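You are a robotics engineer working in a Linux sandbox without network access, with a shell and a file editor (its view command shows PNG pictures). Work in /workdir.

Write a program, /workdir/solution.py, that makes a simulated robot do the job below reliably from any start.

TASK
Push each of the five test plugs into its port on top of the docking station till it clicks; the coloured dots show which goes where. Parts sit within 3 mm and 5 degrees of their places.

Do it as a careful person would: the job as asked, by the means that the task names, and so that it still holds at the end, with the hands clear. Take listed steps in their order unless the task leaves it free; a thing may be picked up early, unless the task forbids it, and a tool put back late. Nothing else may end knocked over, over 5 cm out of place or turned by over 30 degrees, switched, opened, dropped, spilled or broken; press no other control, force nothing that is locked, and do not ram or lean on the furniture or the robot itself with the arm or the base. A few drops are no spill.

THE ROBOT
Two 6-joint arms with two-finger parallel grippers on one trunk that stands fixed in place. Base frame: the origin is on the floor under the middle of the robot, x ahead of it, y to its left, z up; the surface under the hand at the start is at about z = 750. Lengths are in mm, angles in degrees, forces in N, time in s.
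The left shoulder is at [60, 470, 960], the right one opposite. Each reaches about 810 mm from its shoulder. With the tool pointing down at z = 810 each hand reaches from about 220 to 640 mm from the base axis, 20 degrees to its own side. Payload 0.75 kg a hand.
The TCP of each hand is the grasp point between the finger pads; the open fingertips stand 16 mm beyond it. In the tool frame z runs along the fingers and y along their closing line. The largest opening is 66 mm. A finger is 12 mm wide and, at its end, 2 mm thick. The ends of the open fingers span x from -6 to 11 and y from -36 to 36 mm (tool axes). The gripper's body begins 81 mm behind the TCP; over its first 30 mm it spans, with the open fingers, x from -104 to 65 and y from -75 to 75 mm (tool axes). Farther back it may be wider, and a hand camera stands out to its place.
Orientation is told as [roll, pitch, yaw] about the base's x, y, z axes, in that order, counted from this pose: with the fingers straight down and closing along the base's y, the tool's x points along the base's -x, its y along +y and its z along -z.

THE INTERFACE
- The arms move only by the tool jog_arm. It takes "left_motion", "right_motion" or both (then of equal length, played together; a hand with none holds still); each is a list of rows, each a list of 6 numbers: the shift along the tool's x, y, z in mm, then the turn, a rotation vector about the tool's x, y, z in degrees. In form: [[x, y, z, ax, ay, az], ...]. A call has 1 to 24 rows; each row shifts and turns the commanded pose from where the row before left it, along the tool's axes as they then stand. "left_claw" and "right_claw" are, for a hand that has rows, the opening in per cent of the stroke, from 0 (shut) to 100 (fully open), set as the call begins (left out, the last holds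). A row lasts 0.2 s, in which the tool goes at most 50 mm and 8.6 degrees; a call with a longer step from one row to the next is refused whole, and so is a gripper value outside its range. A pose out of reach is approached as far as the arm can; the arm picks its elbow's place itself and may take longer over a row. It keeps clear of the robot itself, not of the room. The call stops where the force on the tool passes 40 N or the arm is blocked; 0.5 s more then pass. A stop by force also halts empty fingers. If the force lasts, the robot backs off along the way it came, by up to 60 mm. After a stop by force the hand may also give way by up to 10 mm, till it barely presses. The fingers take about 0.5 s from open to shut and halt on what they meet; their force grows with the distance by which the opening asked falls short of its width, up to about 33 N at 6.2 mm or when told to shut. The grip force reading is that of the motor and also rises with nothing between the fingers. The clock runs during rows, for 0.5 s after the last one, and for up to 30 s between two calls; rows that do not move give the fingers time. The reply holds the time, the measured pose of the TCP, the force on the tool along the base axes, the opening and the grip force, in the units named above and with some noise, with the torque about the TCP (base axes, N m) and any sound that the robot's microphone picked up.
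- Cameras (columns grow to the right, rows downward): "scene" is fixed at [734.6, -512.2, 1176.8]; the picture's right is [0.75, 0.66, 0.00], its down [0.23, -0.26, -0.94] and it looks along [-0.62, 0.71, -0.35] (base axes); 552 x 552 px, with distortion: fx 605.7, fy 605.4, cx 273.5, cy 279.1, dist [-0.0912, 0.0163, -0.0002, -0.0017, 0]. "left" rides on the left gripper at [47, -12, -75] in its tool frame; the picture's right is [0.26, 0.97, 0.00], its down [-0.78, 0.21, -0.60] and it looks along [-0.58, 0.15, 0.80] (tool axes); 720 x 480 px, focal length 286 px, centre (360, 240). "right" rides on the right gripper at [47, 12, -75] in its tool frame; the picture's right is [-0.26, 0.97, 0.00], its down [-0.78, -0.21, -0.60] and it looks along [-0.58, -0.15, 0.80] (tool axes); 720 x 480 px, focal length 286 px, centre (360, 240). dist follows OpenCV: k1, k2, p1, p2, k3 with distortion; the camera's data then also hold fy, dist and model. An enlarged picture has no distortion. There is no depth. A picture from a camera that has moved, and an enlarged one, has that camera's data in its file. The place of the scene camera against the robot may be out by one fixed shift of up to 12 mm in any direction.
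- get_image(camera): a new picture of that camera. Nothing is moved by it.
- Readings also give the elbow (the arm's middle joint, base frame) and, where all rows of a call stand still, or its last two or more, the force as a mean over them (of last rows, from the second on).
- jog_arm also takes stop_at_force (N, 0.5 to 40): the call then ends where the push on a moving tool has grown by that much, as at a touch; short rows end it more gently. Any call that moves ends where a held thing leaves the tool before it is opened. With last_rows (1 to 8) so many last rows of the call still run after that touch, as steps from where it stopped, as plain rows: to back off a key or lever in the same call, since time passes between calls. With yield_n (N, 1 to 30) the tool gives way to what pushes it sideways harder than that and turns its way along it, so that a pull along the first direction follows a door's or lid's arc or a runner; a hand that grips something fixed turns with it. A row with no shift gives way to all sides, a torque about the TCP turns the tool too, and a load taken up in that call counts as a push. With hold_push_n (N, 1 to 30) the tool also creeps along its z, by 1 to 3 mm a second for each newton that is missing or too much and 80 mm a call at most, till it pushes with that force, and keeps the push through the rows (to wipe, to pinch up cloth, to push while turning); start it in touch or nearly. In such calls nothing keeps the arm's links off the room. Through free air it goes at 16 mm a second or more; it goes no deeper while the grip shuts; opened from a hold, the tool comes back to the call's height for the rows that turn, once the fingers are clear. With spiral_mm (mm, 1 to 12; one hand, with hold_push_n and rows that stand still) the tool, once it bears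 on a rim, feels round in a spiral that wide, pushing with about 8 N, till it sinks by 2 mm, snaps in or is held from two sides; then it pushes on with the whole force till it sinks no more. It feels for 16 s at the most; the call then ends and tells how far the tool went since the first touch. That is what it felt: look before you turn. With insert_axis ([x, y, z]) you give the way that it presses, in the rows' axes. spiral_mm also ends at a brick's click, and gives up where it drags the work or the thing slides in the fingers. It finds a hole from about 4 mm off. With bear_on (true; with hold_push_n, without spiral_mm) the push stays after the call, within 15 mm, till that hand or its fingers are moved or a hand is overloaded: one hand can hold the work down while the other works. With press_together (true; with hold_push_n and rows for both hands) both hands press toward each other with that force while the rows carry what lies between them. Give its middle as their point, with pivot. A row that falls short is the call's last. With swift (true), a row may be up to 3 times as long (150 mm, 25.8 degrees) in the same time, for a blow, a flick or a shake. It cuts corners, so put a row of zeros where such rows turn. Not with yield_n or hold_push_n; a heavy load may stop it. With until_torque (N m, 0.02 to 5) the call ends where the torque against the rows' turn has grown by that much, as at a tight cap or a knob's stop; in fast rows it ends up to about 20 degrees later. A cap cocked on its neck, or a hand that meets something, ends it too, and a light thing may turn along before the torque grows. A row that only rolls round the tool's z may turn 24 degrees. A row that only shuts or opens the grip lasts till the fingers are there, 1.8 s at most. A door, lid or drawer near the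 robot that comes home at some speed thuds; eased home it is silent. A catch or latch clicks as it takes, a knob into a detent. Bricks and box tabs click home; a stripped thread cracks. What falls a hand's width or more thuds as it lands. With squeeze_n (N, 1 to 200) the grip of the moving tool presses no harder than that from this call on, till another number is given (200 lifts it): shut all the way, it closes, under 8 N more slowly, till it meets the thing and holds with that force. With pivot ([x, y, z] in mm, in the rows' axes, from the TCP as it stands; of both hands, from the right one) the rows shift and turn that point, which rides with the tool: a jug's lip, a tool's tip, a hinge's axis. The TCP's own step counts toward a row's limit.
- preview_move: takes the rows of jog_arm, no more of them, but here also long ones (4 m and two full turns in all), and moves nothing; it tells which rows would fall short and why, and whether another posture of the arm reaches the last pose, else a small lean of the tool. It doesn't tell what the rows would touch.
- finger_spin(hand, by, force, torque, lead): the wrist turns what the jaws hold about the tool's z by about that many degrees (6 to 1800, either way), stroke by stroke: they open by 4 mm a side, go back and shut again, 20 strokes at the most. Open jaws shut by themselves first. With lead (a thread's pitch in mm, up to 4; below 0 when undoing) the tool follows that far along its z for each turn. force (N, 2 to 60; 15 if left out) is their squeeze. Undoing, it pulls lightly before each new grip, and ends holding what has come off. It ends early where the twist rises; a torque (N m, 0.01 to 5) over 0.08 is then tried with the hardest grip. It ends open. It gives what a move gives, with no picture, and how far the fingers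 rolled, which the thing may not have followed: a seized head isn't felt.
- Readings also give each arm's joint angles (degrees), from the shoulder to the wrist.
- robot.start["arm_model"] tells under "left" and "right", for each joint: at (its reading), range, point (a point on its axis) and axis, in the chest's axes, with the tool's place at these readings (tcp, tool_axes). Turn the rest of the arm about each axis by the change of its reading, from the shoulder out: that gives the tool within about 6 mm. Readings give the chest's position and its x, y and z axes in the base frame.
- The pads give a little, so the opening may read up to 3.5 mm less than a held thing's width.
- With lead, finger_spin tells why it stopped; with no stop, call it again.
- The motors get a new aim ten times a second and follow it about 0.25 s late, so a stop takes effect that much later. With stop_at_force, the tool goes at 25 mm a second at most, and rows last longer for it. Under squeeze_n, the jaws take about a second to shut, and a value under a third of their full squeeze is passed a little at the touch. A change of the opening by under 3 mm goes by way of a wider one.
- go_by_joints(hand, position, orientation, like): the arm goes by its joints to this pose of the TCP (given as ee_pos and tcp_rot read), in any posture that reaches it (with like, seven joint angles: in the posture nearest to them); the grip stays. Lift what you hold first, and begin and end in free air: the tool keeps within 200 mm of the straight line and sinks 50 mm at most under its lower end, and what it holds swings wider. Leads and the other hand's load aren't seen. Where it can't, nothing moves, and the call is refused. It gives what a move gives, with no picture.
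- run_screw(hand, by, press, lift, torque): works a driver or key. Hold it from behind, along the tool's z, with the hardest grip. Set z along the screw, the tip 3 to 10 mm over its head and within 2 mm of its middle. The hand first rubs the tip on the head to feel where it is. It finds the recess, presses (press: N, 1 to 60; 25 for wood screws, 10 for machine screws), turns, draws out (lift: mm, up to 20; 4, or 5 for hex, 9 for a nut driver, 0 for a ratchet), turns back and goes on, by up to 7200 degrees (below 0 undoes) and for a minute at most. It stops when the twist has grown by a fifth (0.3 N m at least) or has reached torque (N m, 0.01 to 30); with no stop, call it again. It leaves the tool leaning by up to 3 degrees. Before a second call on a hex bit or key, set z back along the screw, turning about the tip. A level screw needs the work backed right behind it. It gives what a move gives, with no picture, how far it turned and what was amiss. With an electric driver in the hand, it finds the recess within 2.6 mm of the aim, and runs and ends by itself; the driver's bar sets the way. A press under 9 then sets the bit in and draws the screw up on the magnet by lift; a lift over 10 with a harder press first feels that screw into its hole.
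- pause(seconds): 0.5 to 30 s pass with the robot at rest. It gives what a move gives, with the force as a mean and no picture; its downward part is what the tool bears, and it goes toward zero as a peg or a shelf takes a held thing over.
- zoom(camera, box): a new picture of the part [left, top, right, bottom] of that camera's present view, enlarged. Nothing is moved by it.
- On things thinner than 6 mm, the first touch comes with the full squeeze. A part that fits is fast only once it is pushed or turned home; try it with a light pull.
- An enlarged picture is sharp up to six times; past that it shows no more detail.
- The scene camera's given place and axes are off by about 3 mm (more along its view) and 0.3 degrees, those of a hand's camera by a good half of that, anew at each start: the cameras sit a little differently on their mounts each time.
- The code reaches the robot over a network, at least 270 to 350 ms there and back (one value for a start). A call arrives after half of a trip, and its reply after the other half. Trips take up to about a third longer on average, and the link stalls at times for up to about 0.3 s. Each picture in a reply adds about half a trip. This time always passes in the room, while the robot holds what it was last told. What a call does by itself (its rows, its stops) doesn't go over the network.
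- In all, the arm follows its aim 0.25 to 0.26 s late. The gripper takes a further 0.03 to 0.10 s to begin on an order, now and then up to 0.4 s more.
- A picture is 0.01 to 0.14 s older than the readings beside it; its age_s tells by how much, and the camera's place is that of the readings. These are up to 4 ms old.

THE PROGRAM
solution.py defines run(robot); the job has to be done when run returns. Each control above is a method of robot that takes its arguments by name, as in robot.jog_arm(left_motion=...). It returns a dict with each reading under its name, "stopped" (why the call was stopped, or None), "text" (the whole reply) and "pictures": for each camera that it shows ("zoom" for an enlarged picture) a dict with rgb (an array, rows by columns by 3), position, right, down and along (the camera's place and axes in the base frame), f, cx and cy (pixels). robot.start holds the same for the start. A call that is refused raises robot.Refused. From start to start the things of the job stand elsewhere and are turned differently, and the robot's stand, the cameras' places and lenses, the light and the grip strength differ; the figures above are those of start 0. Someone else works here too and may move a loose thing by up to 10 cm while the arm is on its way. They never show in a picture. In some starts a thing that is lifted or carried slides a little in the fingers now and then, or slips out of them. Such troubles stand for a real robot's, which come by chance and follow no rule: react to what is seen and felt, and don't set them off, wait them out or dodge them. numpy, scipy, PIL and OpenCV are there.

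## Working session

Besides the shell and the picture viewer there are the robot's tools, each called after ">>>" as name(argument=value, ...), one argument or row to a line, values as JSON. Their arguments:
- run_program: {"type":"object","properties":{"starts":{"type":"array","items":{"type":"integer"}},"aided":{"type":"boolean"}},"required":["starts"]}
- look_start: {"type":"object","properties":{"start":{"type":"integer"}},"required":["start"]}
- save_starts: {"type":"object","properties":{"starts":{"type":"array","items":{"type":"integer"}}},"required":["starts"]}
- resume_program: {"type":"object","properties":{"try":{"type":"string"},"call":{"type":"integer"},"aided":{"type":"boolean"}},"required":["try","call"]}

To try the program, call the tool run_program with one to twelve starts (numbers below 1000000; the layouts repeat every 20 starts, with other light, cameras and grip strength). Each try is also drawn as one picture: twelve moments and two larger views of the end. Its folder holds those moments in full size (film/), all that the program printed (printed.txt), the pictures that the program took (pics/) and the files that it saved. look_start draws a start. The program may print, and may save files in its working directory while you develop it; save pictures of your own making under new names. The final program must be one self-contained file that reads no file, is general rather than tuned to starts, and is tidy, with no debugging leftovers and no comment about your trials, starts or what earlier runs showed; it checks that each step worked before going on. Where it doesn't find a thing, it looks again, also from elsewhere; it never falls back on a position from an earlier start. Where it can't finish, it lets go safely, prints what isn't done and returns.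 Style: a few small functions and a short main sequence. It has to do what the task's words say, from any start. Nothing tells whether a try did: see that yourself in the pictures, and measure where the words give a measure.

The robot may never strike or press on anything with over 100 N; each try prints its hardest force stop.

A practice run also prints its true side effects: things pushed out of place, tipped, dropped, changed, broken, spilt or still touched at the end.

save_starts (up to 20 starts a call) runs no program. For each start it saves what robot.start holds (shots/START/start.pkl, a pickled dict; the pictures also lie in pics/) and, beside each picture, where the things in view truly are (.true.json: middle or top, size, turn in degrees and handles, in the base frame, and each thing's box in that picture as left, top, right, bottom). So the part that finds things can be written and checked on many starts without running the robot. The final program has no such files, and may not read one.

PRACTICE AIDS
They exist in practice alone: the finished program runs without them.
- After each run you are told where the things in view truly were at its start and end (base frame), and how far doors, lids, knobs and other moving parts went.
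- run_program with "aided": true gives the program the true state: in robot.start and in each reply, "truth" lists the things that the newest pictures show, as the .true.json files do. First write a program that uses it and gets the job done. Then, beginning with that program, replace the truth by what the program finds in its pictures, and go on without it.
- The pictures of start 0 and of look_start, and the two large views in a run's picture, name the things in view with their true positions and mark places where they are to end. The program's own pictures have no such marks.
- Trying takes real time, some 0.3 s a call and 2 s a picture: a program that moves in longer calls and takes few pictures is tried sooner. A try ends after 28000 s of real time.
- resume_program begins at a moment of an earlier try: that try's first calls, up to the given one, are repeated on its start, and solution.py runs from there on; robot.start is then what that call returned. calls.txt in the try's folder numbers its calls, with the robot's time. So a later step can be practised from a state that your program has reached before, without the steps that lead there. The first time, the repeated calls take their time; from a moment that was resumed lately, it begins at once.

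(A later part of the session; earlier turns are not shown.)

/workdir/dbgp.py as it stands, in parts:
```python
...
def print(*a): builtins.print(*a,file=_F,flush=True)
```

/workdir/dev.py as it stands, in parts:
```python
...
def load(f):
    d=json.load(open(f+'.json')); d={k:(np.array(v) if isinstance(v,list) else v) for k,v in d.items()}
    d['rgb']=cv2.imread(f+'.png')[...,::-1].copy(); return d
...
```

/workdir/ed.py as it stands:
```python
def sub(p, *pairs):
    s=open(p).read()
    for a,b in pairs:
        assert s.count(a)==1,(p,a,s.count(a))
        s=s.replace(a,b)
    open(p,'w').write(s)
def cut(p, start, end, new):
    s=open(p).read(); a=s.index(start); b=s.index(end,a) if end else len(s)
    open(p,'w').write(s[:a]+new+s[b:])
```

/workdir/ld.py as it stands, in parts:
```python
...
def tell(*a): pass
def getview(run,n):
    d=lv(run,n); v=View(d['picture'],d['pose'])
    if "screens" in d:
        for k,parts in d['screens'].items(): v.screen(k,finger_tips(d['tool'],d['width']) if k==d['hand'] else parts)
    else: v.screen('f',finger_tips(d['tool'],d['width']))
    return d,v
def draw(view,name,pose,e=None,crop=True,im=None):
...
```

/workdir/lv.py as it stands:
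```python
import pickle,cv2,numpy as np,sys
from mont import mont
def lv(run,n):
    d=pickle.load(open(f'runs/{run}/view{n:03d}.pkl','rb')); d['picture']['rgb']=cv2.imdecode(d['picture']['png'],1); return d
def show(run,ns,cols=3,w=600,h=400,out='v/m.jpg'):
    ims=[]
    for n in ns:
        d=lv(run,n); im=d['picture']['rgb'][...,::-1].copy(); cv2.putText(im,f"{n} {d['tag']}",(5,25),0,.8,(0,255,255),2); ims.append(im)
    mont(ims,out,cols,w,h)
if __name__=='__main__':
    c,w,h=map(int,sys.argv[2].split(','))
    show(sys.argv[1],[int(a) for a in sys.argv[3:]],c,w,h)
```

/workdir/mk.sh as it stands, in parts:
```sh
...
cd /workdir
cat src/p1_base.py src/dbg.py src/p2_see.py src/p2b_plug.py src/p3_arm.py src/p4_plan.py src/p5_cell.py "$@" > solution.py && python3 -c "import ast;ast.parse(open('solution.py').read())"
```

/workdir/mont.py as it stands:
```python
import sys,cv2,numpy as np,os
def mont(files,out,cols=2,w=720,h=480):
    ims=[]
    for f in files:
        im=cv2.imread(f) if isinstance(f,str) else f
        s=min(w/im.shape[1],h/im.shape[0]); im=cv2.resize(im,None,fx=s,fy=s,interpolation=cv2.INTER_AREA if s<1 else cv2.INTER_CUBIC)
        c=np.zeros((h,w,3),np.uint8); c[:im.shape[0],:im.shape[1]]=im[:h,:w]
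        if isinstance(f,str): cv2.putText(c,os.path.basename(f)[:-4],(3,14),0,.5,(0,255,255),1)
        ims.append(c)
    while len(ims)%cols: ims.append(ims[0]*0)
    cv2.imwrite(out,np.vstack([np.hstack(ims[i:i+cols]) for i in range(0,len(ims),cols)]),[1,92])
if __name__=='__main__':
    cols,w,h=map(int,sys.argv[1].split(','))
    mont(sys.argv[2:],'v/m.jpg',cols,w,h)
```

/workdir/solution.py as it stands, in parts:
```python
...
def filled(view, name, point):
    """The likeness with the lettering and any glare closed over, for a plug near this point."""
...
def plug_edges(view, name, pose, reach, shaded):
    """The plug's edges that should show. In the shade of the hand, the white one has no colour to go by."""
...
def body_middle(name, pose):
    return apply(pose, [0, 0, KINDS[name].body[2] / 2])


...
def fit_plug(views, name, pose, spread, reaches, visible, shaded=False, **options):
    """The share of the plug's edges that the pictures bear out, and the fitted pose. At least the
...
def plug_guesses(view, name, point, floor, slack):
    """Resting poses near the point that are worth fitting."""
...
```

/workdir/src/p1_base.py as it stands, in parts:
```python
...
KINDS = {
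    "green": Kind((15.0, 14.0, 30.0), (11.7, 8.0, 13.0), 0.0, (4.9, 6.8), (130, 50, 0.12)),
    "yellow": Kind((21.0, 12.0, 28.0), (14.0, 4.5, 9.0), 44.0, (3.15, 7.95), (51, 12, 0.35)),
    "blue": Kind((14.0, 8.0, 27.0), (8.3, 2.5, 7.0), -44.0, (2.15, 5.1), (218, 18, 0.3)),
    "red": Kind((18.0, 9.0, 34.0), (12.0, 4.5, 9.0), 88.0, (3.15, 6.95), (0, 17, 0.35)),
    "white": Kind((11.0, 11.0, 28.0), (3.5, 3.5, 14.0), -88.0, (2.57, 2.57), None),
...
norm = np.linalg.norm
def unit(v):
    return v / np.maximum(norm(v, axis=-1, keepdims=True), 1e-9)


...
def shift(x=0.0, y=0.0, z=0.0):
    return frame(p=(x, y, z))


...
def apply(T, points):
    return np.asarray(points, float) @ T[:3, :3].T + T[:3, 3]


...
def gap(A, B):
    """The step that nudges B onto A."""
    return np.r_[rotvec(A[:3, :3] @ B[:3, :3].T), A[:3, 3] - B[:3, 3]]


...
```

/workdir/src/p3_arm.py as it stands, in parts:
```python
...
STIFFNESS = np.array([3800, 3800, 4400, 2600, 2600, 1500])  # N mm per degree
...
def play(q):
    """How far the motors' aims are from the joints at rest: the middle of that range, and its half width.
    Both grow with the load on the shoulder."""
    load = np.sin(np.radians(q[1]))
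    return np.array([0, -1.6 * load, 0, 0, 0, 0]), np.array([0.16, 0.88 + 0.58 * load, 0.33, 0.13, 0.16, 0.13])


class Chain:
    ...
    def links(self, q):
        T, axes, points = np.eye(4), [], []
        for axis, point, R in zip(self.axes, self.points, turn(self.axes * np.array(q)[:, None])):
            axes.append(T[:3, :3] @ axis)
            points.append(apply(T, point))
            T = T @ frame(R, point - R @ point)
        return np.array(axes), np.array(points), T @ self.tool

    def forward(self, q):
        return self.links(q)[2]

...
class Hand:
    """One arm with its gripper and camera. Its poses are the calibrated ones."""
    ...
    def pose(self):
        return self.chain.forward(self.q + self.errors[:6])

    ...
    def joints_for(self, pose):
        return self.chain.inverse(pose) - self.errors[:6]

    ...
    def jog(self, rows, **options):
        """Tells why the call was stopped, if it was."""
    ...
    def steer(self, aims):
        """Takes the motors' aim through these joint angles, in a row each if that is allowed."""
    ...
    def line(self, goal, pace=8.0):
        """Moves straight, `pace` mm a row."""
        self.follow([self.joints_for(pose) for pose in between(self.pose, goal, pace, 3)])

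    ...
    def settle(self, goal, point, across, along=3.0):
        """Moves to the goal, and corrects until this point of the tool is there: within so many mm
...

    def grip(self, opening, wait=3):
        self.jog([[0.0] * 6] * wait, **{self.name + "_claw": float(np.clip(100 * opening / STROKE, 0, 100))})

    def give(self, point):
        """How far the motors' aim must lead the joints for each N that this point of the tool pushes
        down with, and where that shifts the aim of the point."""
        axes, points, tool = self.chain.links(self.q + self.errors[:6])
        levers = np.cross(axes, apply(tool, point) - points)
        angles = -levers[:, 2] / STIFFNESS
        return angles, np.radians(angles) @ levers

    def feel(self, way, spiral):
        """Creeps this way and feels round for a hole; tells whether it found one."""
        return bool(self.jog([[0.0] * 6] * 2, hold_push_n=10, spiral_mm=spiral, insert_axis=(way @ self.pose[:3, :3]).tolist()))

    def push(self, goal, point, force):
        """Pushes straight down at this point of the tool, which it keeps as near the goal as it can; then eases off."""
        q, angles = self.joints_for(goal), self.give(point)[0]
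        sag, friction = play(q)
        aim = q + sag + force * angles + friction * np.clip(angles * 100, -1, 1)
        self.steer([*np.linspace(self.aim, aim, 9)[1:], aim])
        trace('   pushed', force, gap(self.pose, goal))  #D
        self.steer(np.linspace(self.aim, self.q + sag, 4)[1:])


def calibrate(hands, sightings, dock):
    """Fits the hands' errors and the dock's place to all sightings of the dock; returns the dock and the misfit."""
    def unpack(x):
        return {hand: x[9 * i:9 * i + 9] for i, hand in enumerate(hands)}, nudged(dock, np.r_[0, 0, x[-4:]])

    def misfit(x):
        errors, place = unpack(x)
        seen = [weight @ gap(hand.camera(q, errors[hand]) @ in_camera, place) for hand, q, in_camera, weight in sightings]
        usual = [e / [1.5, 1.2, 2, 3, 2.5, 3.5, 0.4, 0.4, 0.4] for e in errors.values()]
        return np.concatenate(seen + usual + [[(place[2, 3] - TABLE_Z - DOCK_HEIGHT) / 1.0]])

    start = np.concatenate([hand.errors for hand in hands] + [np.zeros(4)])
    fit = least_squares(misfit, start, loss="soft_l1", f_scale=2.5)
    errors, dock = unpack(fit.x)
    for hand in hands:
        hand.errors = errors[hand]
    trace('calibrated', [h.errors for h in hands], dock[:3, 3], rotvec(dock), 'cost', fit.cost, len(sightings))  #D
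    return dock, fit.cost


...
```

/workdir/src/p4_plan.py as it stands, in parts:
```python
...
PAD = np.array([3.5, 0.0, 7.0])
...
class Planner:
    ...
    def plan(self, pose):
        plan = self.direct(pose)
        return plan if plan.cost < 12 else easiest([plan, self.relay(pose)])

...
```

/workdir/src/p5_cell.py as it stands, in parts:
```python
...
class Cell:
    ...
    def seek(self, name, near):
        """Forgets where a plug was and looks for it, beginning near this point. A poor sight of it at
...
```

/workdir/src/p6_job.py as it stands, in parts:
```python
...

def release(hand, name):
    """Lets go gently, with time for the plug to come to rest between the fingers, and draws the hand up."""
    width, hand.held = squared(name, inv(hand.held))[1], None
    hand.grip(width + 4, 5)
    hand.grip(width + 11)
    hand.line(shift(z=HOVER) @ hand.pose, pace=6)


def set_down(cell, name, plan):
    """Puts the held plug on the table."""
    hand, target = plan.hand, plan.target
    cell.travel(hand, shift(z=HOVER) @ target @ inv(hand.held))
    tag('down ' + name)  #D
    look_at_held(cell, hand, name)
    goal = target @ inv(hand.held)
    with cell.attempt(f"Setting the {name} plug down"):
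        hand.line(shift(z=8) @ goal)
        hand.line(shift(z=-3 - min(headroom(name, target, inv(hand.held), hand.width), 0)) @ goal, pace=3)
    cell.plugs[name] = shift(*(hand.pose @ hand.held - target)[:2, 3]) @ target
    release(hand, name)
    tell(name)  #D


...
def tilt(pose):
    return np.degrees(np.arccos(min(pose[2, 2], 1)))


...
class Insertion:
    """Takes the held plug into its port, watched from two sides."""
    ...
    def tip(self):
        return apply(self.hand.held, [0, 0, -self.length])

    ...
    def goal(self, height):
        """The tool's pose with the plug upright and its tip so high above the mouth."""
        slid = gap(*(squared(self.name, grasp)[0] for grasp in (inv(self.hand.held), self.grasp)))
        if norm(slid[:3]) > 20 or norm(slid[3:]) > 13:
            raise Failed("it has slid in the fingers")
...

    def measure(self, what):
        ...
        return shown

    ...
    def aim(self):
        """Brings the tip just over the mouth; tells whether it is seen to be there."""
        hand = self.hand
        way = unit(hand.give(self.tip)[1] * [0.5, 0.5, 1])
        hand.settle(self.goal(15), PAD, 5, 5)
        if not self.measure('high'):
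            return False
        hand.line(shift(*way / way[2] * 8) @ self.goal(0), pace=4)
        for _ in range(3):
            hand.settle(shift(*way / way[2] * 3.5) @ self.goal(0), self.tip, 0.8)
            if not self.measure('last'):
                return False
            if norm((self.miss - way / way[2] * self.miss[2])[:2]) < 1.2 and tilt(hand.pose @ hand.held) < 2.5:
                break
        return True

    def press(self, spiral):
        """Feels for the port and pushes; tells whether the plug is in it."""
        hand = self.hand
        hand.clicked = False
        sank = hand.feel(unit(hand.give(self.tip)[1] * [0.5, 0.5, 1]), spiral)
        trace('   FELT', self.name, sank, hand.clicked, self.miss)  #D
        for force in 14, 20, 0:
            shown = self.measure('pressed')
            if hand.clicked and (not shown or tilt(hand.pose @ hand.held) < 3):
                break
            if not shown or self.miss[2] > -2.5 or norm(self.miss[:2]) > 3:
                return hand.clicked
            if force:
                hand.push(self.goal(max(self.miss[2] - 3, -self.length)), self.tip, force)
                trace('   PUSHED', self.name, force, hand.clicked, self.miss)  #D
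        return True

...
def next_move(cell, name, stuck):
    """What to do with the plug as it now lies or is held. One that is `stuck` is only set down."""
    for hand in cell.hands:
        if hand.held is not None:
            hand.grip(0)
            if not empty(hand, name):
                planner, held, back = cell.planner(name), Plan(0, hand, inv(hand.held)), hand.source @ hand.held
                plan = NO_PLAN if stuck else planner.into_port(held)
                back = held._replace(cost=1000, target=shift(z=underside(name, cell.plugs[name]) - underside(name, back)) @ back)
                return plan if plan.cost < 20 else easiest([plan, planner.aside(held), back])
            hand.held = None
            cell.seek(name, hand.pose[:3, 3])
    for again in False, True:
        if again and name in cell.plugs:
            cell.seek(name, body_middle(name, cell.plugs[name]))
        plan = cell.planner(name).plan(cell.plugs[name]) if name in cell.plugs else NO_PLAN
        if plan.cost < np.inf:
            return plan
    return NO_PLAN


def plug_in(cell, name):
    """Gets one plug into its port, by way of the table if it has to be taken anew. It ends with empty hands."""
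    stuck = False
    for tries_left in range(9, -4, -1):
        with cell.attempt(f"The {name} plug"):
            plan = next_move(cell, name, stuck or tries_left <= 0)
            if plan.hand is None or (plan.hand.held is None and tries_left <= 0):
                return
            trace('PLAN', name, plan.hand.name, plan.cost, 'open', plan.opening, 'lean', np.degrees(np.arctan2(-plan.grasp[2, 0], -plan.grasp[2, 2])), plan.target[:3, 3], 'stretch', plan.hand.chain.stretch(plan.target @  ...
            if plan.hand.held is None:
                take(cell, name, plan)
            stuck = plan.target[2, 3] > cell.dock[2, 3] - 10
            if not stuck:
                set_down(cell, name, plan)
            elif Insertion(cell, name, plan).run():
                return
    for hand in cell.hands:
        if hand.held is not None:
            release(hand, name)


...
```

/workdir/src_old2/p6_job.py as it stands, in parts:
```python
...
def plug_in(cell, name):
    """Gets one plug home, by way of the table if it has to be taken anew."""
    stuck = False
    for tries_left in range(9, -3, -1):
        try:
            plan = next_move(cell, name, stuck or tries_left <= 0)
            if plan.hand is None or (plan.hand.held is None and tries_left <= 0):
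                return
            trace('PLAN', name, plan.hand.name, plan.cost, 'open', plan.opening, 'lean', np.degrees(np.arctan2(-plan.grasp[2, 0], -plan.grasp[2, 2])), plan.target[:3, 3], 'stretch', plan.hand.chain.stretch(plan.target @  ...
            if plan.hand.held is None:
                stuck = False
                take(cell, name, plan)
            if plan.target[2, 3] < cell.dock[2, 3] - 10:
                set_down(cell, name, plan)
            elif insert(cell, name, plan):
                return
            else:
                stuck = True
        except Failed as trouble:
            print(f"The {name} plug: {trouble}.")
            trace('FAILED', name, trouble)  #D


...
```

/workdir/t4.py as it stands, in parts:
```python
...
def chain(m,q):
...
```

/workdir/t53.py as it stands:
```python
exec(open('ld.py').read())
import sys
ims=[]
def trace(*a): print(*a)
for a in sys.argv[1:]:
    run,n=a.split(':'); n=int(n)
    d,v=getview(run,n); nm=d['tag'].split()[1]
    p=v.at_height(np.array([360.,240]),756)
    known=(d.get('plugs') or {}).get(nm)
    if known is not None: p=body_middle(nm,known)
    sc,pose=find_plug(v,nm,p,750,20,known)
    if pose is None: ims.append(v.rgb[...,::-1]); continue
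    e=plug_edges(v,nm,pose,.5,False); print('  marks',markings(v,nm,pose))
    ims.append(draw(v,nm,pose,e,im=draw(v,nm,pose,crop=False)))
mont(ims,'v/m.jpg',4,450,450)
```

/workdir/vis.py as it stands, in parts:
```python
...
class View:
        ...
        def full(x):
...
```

```bash
cd /workdir; cat > t57.py <<'E'
import sys,re,numpy as np,glob
np.set_printoptions(precision=1,suppress=True,linewidth=200,floatmode='fixed',sign=' ')
def nums(s): return np.array([float(x) for x in re.findall(r'-?\d+\.?\d*(?:e-?\d+)?',s)])
rows=[]
for run in sorted(sum((glob.glob(f'runs/{p}*') for p in sys.argv[1:]),[])):
    L=open(run+'/dbg.txt').read().splitlines(); P={'l':[],'r':[]}; 
    for i,l in enumerate(L):
        b=l[7:].strip()
        if b.startswith('PLAN'): w=b.split(); name=w[1]; lean=float(w[7])
        if b.startswith('follow'): st=float(b.split()[-1])
        if b.startswith('MISS'): miss=nums(b)[:3]
        if b.startswith('jog'):
            h=b.split()[1]; m=re.search(r'\[([^\[\]]*)\] F \[([^\]]*)\]',b); p=nums(m.group(1)); F=nums(m.group(2))
            if 'hold_push' in b:
                m=re.search(r'first touch: \[([^\]]*)\]',b); went=nums(m.group(1)) if m else np.full(3,np.nan)
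                pre=p-went-P[h][-1][0]; last=P[h][-1][0]-P[h][-2][0]
                rows.append((name,run[-7:],h,lean,st,miss,last,P[h][-1][1],miss+pre,went,'S' if 'stopped' in b else '-','C' if 'snap' in b else '-'))
            P[h].append((p,F))
for r in sorted(rows,key=lambda r:(r[0]!='white',r[10:],r[0])):
    if r[0]=='white' or r[11]=='-' or np.linalg.norm(r[8][:2])>2.2: print('%-6s %s %s lean%3.0f st%3.0f'%r[:5],'miss',r[5],'last',r[6],'F',r[7].round().astype(int),'touch',r[8],'went',r[9],*r[10:])
T=np.array([r[8] for r in rows]); M=np.array([r[5] for r in rows]); up=np.array([r[6][2]>0.05 for r in rows])
print(len(rows),'touch xy rms, last up',np.sqrt(np.nanmean(T[up,:2]**2)),up.sum(),'last down',np.sqrt(np.nanmean(T[~up,:2]**2)),'z',np.nanmean(T[:,2]),np.nanstd(T[:,2]))
E
python3 t57.py 017 018
```

```text
white  start29 r lean 50 st318 miss [ 1.6  1.4  4.0] last [-0.0  1.7  1.2] F [ 0 -2 -8] touch [ 0.6  5.5 -1.4] went [-5.2 -1.5 -3.2] - -
white  _start1 r lean 50 st361 miss [ 1.7  0.1  4.6] last [ 0.4  2.0  2.0] F [ 0 -1 -7] touch [ 0.8  2.3 -1.1] went [-1.2 -4.9 -9.3] S -
white  start12 r lean 50 st280 miss [ 3.2  2.9  5.1] last [-0.3  2.0  1.3] F [ 8  2 -6] touch [-0.2  2.9 -1.0] went [ 0.6 -2.2 -9.7] S -
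white  start22 r lean 50 st338 miss [ 0.9  0.7  2.1] last [ 0.8  1.2  0.7] F [-9 -6  2] touch [ 3.8  3.5 -1.7] went [-2.7 -4.5 -8.5] S -
white  start25 l lean 50 st526 miss [ 0.5 -0.9  3.7] last [-0.9 -0.1 -0.4] F [  5 -14  -4] touch [-2.2 -0.6 -1.8] went [-0.2  2.8 -8.8] S -
white  start27 r lean 50 st381 miss [ 1.4  0.2  3.6] last [ 0.5  1.0 -0.1] F [ 1  3 -6] touch [ 3.7  2.4 -1.3] went [-11.1   1.7  -9.4] S -
white  start29 r lean 50 st314 miss [ 1.4  0.6  3.5] last [ 0.7  0.1  1.7] F [-1 -1 -8] touch [ 1.9  2.0 -1.8] went [-5.2 -3.8 -8.5] S -
white  start11 r lean 50 st412 miss [ 0.9  0.9  1.4] last [-0.7 -0.2 -6.7] F [ 1  0  4] touch [ -0.5   0.2 -10.3] went [-0.6 -0.1 -5.3] S C
white  start15 r lean 55 st256 miss [ 0.7  0.6  3.8] last [ 1.9 -0.6 -0.2] F [ 5  0 -6] touch [ 1.3 -0.3 -1.8] went [ -2.2  -1.2 -13.5] S C
white  start16 r lean 50 st378 miss [ 0.1  0.5  3.6] last [-1.1 -1.7 -3.9] F [ 1  1  2] touch [ -0.8  -0.2 -10.1] went [-0.6 -0.2 -5.0] S C
white  _start3 r lean 50 st276 miss [ 0.4  1.2  3.4] last [-1.6 -0.2 -1.1] F [ 2  1  4] touch [ -1.7  -0.5 -10.0] went [-1.0 -0.5 -4.8] S C
white  start24 l lean 50 st546 miss [ 0.6 -1.1  4.2] last [ 1.7 -1.0  2.8] F [-4 14  1] touch [ 1.3 -3.0 -1.5] went [ -2.3   3.0 -13.7] S C
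white  start26 r lean 50 st278 miss [ 0.2  0.9  3.1] last [-0.1 -0.4 -1.1] F [-6  0  4] touch [ 2.5  1.1 -1.7] went [ -2.7  -0.9 -13.7] S C
white  start27 r lean 50 st380 miss [ 0.8  0.4  4.4] last [ 0.1 -0.8 -2.9] F [ 1  1  4] touch [ -0.4  -0.3 -10.5] went [-0.6  0.0 -5.0] S C
white  start28 r lean 50 st357 miss [ 0.6  0.9  3.1] last [-1.1  0.5 -4.2] F [ 1  2  3] touch [ -1.1  -0.7 -10.8] went [-0.5 -0.5 -4.8] S C
blue   start28 l lean 50 st589 miss [-0.4  0.3  1.7] last [ 0.7  0.5  0.8] F [ 16 -22  -3] touch [ 5.6  0.7  0.2] went [ 2.0 -2.1 -0.2] - -
blue   start28 l lean 50 st570 miss [-1.0 -0.1  1.5] last [-1.4  1.1 -1.8] F [ 14 -17  -6] touch [ 0.6 -1.4  1.8] went [-6.9  3.0  0.0] - -
blue   start28 l lean 50 st566 miss [ 0.2  0.3  4.4] last [ 0.4 -0.1  2.3] F [ 15 -16  -6] touch [ 3.5  0.0  3.5] went [-4.9  0.3 -1.0] - -
green  start11 l lean 45 st577 miss [ 1.2 -0.7  7.7] last [-0.3 -0.7  5.7] F [ 10 -10  -5] touch [ 1.0 -3.0  1.1] went [-3.5  2.1 -9.0] S -
yellow start11 l lean 38 st563 miss [ 0.3 -1.2  4.4] last [-0.6 -0.5 -3.8] F [ 16 -15  -3] touch [-0.3 -2.5  1.0] went [-2.0  2.3 -6.6] S -
blue   _start1 r lean 20 st387 miss [ 0.5  1.9  5.4] last [ 2.0  0.7  1.6] F [-2  0 -7] touch [ 2.7  2.8  0.7] went [-2.9 -2.3 -6.1] S C
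blue   start12 r lean 30 st384 miss [ 1.7  1.7  4.5] last [-0.6  0.4 -0.1] F [ 4  0 -2] touch [ 1.3  2.3 -0.1] went [-3.0 -2.4 -6.0] S C
blue   start22 r lean 30 st441 miss [ 0.7  0.3  5.4] last [-0.1 -0.2  1.8] F [-2  0 -8] touch [ 1.6  2.8  0.9] went [-3.4 -2.8 -5.8] S C
blue   start28 r lean 50 st409 miss [ 0.9  0.5  5.6] last [ 0.8  1.2  3.1] F [ 2  0 -7] touch [ 1.6  1.7  0.5] went [-3.5 -2.5 -5.1] S C
blue   start29 r lean 20 st372 miss [ 0.1 -0.0  2.6] last [-0.4  1.1  0.3] F [-8 -6  0] touch [ 1.5  1.7 -0.1] went [-1.5 -1.1 -6.0] S C
green  start15 r lean 10 st438 miss [-2.4  0.9  3.9] last [-0.7 -1.0  1.1] F [ 9  8 -4] touch [-2.6 -1.8 -9.3] went [-0.9 -0.2 -3.3] S C
green  start25 l lean 30 st563 miss [-0.7 -0.7  1.4] last [-0.3 -1.3 -0.9] F [-8 15  1] touch [ 0.1 -2.4 -0.3] went [ -2.2   3.3 -12.3] S C
red    start25 l lean 20 st503 miss [ 0.4 -1.3  3.9] last [-1.0 -0.4  0.5] F [-6 12  0] touch [ 0.3 -2.3 -0.6] went [-1.6  2.7 -8.5] S C
yellow _start1 r lean 20 st442 miss [ 0.1  1.4  5.5] last [ 1.7  0.1  2.2] F [ 0  1 -5] touch [ 1.9  2.2  1.2] went [-2.2 -2.1 -8.3] S C
70 touch xy rms, last up 2.0239597236513744 27 last down 1.0788743056732173 z -3.2910000000000044 3.5531732899721495
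```

```bash
cd /workdir; cat > t58.py <<'E'
exec(open('ld.py').read())
st=pickle.load(open(glob.glob('shots/*/start.pkl')[0],'rb'))
class R: start=st
for run,n in (('018_start28',38),('018_start28',44),('018_start28',54),('018_start29',70)):
    d=lv(run,n); h=Hand(R,d['hand']); h.q=d['q']; h.errors=d['errors']
    name=d['tag'].split()[1]; tip=apply(d['held'],[0,0,-KINDS[name].tip[2]])
    ang,g=h.give(tip); sag,fr=play(h.q)
    P=lambda q:apply(h.chain.forward(q+h.errors[:6]),tip)
    print(run,n,d['tag'],'give',g,'band',P(h.q+fr*np.sign(ang))-P(h.q),'aim for 9 N',P(h.q+fr*np.sign(ang)+9*ang)-P(h.q))
E
python3 t58.py; awk '$1>=358 && $1<=372' runs/018_start28/dbg.txt | grep -E "jog l|follow l" | cut -c1-130;  awk '$1>=570 && $1<=582' runs/018_start29/dbg.txt | grep -E "jog r|follow r" | cut -c1-130
```

```text
018_start28 38 pressed blue give [-0.54  0.7  -3.13] band [ -3.25   3.97 -19.98] aim for 9 N [ -8.93  11.39 -47.62]
018_start28 44 pressed blue give [-0.5   0.67 -3.01] band [ -3.55   3.67 -19.09] aim for 9 N [ -8.88  10.68 -45.66]
018_start28 54 pressed blue give [-0.5   0.65 -3.01] band [ -3.56   3.61 -19.15] aim for 9 N [ -8.91  10.5  -45.74]
018_start29 70 pressed white give [-0.35 -0.38 -0.85] band [-2.4  -4.03 -7.75] aim for 9 N [ -5.63  -7.69 -15.18]
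 360.9       jog l 2 {'hold_push_n': 10, 'spiral_mm': 7, 'insert_axis': [0.8879558163850233, -0.12294471577863876, 0.4431919419326
 365.0       jog l 3 {'left_claw': 0.0} [ 422.29 -128.75  869.77] F [ 10.5 -13.2  11.2] w 6.7  
 571.8       jog r 2 {'hold_push_n': 10, 'spiral_mm': 3, 'insert_axis': [0.8122196089181495, -0.2711003580078873, 0.51653064069505
 577.5       jog r 6  [ 335.78 -230.48  869.71] F [ 1.1  2.9 -2. ] w 9.9  
 577.5       follow right xyz [-11.96   0.36 -22.04] stretch 323.51
 579.3       jog r 5  [ 345.07 -236.71  882.16] F [-1.  -0.5 -7. ] w 9.9  
 579.3       follow right xyz [-1.85 -5.05 -8.73] stretch 331.0
 580.8       jog r 3  [ 347.26 -231.55  893.4 ] F [ 0.5  2.  -4.5] w 9.9  
 580.8       follow right xyz [0.34 0.15 2.67] stretch 333.05
```

```bash
cd /workdir; python3 - <<'E'
from ed import *
sub('src/p3_arm.py',
('''    def grip(self, opening, wait=3):''','''    def descend(self, goal, point, way):
        """Comes down this way to the goal in one go, so that no joint has to turn back when it goes on. Does so again
        with a corrected aim until this point of the tool is on its way."""
        aim = goal
        for _ in range(5):
            self.line(shift(*way * 9) @ aim, pace=5)
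            self.line(aim, pace=3)
            miss = apply(goal, point) - apply(self.pose, point)
            trace('   miss', miss - way * miss[2], miss[2], gap(goal, self.pose)[:3])  #D
            if norm(miss - way * miss[2]) < 0.7 and abs(miss[2]) < 2:
                return
            aim = shift(*0.8 * miss) @ aim

    def grip(self, opening, wait=3):'''))
cut('src/p3_arm.py','    def give(self, point):','def calibrate','''    def give(self, point):
        """How far the motors' aim must lead the joints for each N that this point of the tool pushes down with."""
        axes, points, tool = self.chain.links(self.q + self.errors[:6])
        levers = np.cross(axes, apply(tool, point) - points)
        return -levers[:, 2] / STIFFNESS, levers

    def way_down(self, point):
        """The slope, for each mm of height, along which to come down so that this point slips little as the arm gives."""
        angles, levers = self.give(point)
        way = angles @ levers * [0.5, 0.5, 1]
        return way / way[2]

    def pushing(self, q, point, force):
        """The motors' aim with which this point of the tool pushes straight down."""
        (sag, friction), angles = play(q), self.give(point)[0]
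        return q + sag + force * angles + friction * np.clip(angles * 100, -1, 1)

    def ease_off(self):
        self.steer(np.linspace(self.aim, self.q + play(self.q)[0], 4)[1:])

    def feel(self, point, spiral):
        """Creeps down and feels round for a hole with this point of the tool."""
        axis = -unit(self.way_down(point)) @ self.pose[:3, :3]
        if not self.jog([[0.0] * 6] * 2, hold_push_n=10, spiral_mm=spiral, insert_axis=axis.tolist()):
            self.aim = self.pushing(self.q, point, 9)
            self.ease_off()

    def push(self, goal, point, force):
        """Pushes straight down at this point of the tool, which it keeps as near the goal as it can; then eases off."""
        aim = self.pushing(self.joints_for(goal), point, force)
        self.steer([*np.linspace(self.aim, aim, 9)[1:], aim])
        trace('   pushed', force, gap(self.pose, goal))  #D
        self.ease_off()


''')
sub('src/p3_arm.py',('''        """How far the motors' aim must lead the joints for each N that this point of the tool pushes down with."""''',
'''        """How far the motors' aim must lead the joints for each N that this point of the tool pushes down with,
        and the point's levers about the joints."""'''))
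sub('src/p6_job.py',("""        hand = self.hand
        way = unit(hand.give(self.tip)[1] * [0.5, 0.5, 1])
        hand.settle(self.goal(15), PAD, 5, 5)
        if not self.measure('high'):
            return False
        hand.line(shift(*way / way[2] * 8) @ self.goal(0), pace=4)
        for _ in range(3):
            hand.settle(shift(*way / way[2] * 3.5) @ self.goal(0), self.tip, 0.8)
            if not self.measure('last'):
                return False
            if norm((self.miss - way / way[2] * self.miss[2])[:2]) < 1.2 and tilt(hand.pose @ hand.held) < 2.5:
                break
""","""        hand, way = self.hand, self.hand.way_down(self.tip)
        hand.settle(self.goal(15), PAD, 5, 5)
        if not self.measure('high'):
            return False
        for _ in range(3):
            hand.descend(shift(*way * 3.5) @ self.goal(0), self.tip, way)
            if not self.measure('last'):
                return False
            if norm(self.miss - way * self.miss[2]) < 1.0 and tilt(hand.pose @ hand.held) < 2.5:
                break
"""),
("""        sank = hand.feel(unit(hand.give(self.tip)[1] * [0.5, 0.5, 1]), spiral)
        trace('   FELT', self.name, sank, hand.clicked, self.miss)  #D
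""","""        hand.feel(self.tip, spiral)
        trace('   FELT', self.name, '-', hand.clicked, self.miss)  #D
"""),
("""            stuck = plan.target[2, 3] > cell.dock[2, 3] - 10
            if not stuck:
                set_down(cell, name, plan)
            elif Insertion(cell, name, plan).run():
                return
""","""            if plan.target[2, 3] < cell.dock[2, 3] - 10:
                set_down(cell, name, plan)
            elif Insertion(cell, name, plan).run():
                return
            stuck = plan.hand.held is not None
"""),
("""    release(hand, name)
    tell(name)  #D
""","""    release(hand, name)
    tell(name)  #D
    if 0.1 < abs(target[2, 2]) < 0.99:
        cell.seek(name, target[:3, 3])
"""),
('''    """Puts the held plug on the table."""''','''    """Puts the held plug on the table. One that is let go aslant is looked for anew."""'''),
("""            hand.held = None
            cell.seek(name, hand.pose[:3, 3])
""","""            hand.held = None
            cell.seek(name, hand.pose[:3, 3])
"""))
E
python3 t53.py 018_start26:22 018_start27:85; cp v/m.jpg v/a.jpg; python3 t50.py 018_start26 23 24; python3 - <<'E'
import cv2,numpy as np
a=cv2.imread('/workdir/v/a.jpg');b=cv2.imread('/workdir/v/m.jpg')
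cv2.imwrite('/workdir/v/m.jpg',np.hstack([a[:420,:900],b[:420,:840]]))
E
awk '$1>=103 && $1<=135' runs/018_start26/dbg.txt | grep -E "TRUTH|find|grasp|HELD|refit" | cut -c1-170
```

```text
   refit yellow 0.6567164179104478 1 [-0.16 -0.16 -0.34 -0.53 -0.6   1.12]
   refit yellow 0.6518518518518519 1 [-0.32  0.04  0.19 -2.3   0.22  0.3 ]
   find yellow 0.8984333456933368 [498.05 -70.05 750.84] [-0.01  0.01  1.  ] [0.9  0.89 0.88 0.86 0.8 ]
  marks 0.0875915546485606
   refit white 0.7121212121212122 1 [ 0.07 -0.    0.    0.05  0.06  0.75]
   refit white 0.9007633587786259 1 [18.13 -7.09  1.84  0.1   1.01  2.21]
   refit white 0.5267175572519084 1 [ 0.01  0.01  4.6   3.46 -0.67 -9.66]
   refit white 0.5538461538461539 1 [-2.76  7.    0.84  3.48 -1.24 -9.83]
   find white 1.0520614909686055 [ 525.59 -183.49  752.05] [ 0.05 -0.88  0.47] [1.05 1.01 0.99 0.99 0.96]
  marks 0.19534027884739338
23 between yellow 0.51 134 134 [-0.62  1.81 -1.61 -4.17 -3.64  7.15] w 32.1 axes [0.02 0.02 1.  ] [-0.82  0.58  0.  ] [493.88 -73.69 757.99] [([496.0, -76.0, 768.0], -125.0, 0)]
24 held yellow 0.72 134 134 [ 0.72  1.91  0.75  3.6  -0.48 -8.32] w 11.1 axes [-0.    0.04  1.  ] [-0.82  0.56 -0.03] [495.71 -73.88 788.8 ] [([498.0, -77.0, 799.0], -124.0, 2)]
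 124.6    refit yellow 0.66 1 [-0.16 -0.16 -0.34 -0.53 -0.6   1.12]
 124.6    refit yellow 0.65 1 [-0.32  0.04  0.19 -2.3   0.22  0.3 ]
 124.6    find yellow 0.9 [498.05 -70.05 750.84] [-0.01  0.01  1.  ] [0.9  0.89 0.88 0.86 0.8 ]
 124.6    TRUTH [([496.0, -76.0, 768.0], -125.0, 0)] dock [[410.0, -195.0, 797.0]]
 131.6    refit yellow 0.36 1 [-0.45 -0.27 -6.11 -2.82 -3.98  6.93]
 133.8    grasp off [-0.22  0.05 -0.16] headroom 16.06
```

View /workdir/v/m.jpg

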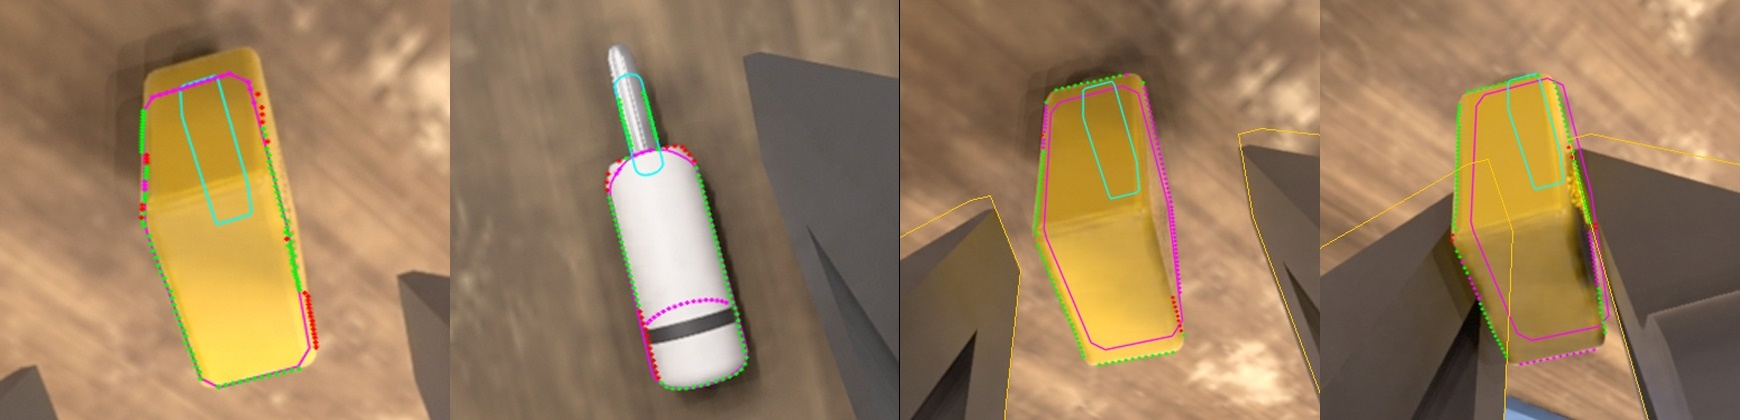

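```bash
cd /workdir; cat > t59.py <<'E'
exec(open('ld.py').read())
d,v=getview('018_start26',22); name='yellow'; k=d['plugs'][name]
print(k[:3,3],k[:3,0])
gs=plug_guesses(v,name,body_middle(name,k),750,15)
ims=[]
col=filled(v,name,k[:3,3]); ims.append(cv2.cvtColor((col*255).astype(np.uint8),cv2.COLOR_GRAY2BGR)[80:400,200:520])
for g in [gs[0],k]:
    print('guess',g[:3,3],g[:3,0],g[:3,2])
    for sz in (2.7,1.0):
        s,p=fit_plug([v],name,g,(.6,.6,10,6,6,sz),(2,1.5,1,.6,.5),.8); print(sz,round(s,2),p[:3,3],p[:3,0])
        ims.append(draw(v,name,p,plug_edges(v,name,p,.5,False),im=draw(v,name,g,crop=False)))
mont(ims,'v/m.jpg',5,380,440)
E
python3 t59.py
```

```text
[495.56 -73.95 758.3 ] [0.57 0.82 0.  ]
guess [493.18 -79.83 760.5 ] [ 0.  0. -1.] [0.5  0.87 0.  ]
2.7 0.47 [489.34 -80.75 763.5 ] [-0. -0. -1.]
1.0 0.51 [490.81 -79.63 761.05] [-0.01  0.01 -1.  ]
guess [495.56 -73.95 758.3 ] [0.57 0.82 0.  ] [ 0. -0.  1.]
2.7 0.57 [494.19 -74.11 758.21] [ 0.6   0.8  -0.01]
1.0 0.57 [494.15 -74.14 758.3 ] [ 0.6   0.8  -0.01]
```

View /workdir/v/m.jpg

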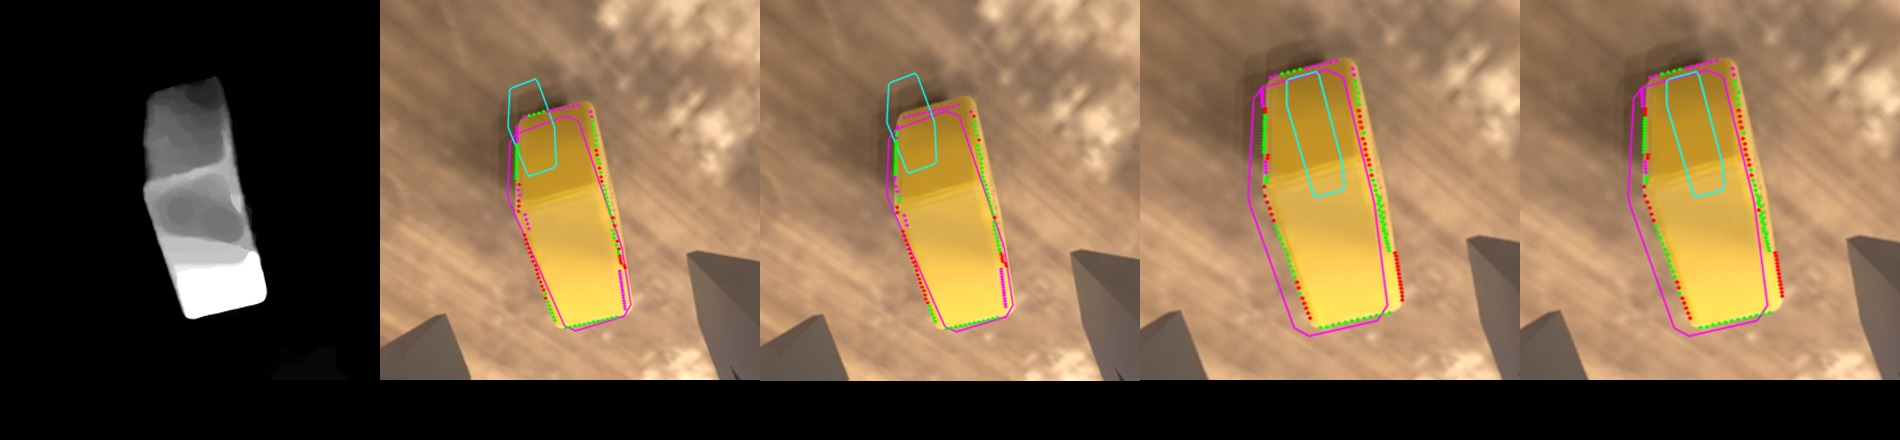

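```bash
cd /workdir; ls; cat mk.sh; wc -l src/*.py
```

```text
arm0.py
dbg.txt
dbgp.py
dev.py
e1.py
e2.py
e3.py
e4.py
e5.py
ed.py
fits10.pkl
fits20.pkl
kin.py
ld.py
lib0.py
lv.py
mk.sh
mont.py
o1.txt
o2.txt
pics
runs
shots
show_truth.py
sight21.pkl
sm.py
solution.py
src
src_old1
src_old2
start0
t1.py
t10.py
t11.py
t12.py
t13.py
t14.py
t15.py
t16.py
t17.py
t18.py
t19.py
t2.py
t20.py
t21.py
t22.py
t23.py
t24.py
t25.py
t26.py
t27.py
t3.py
t30.py
t31.py
t32.py
t33.py
t34.py
t35.py
t36.py
t4.py
t40.py
t41.py
t42.py
t5.py
t50.py
t51.py
t52.py
t53.py
t54.py
t55.py
t56.py
t57.py
t58.py
t59.py
t6.py
t7.py
t8.py
v
vis.py
#!/bin/bash
cd /workdir
cat src/p1_base.py src/dbg.py src/p2_see.py src/p2b_plug.py src/p3_arm.py src/p4_plan.py src/p5_cell.py "$@" > solution.py && python3 -c "import ast;ast.parse(open('solution.py').read())"
   25 src/dbg.py
   40 src/e_fric.py
   14 src/e_line.py
   32 src/e_press.py
   11 src/e_resume.py
   46 src/e_tilt.py
  129 src/p1_base.py
  235 src/p2_see.py
  270 src/p2b_plug.py
  317 src/p3_arm.py
  182 src/p4_plan.py
  216 src/p5_cell.py
  361 src/p6_job.py
 1878 total
```

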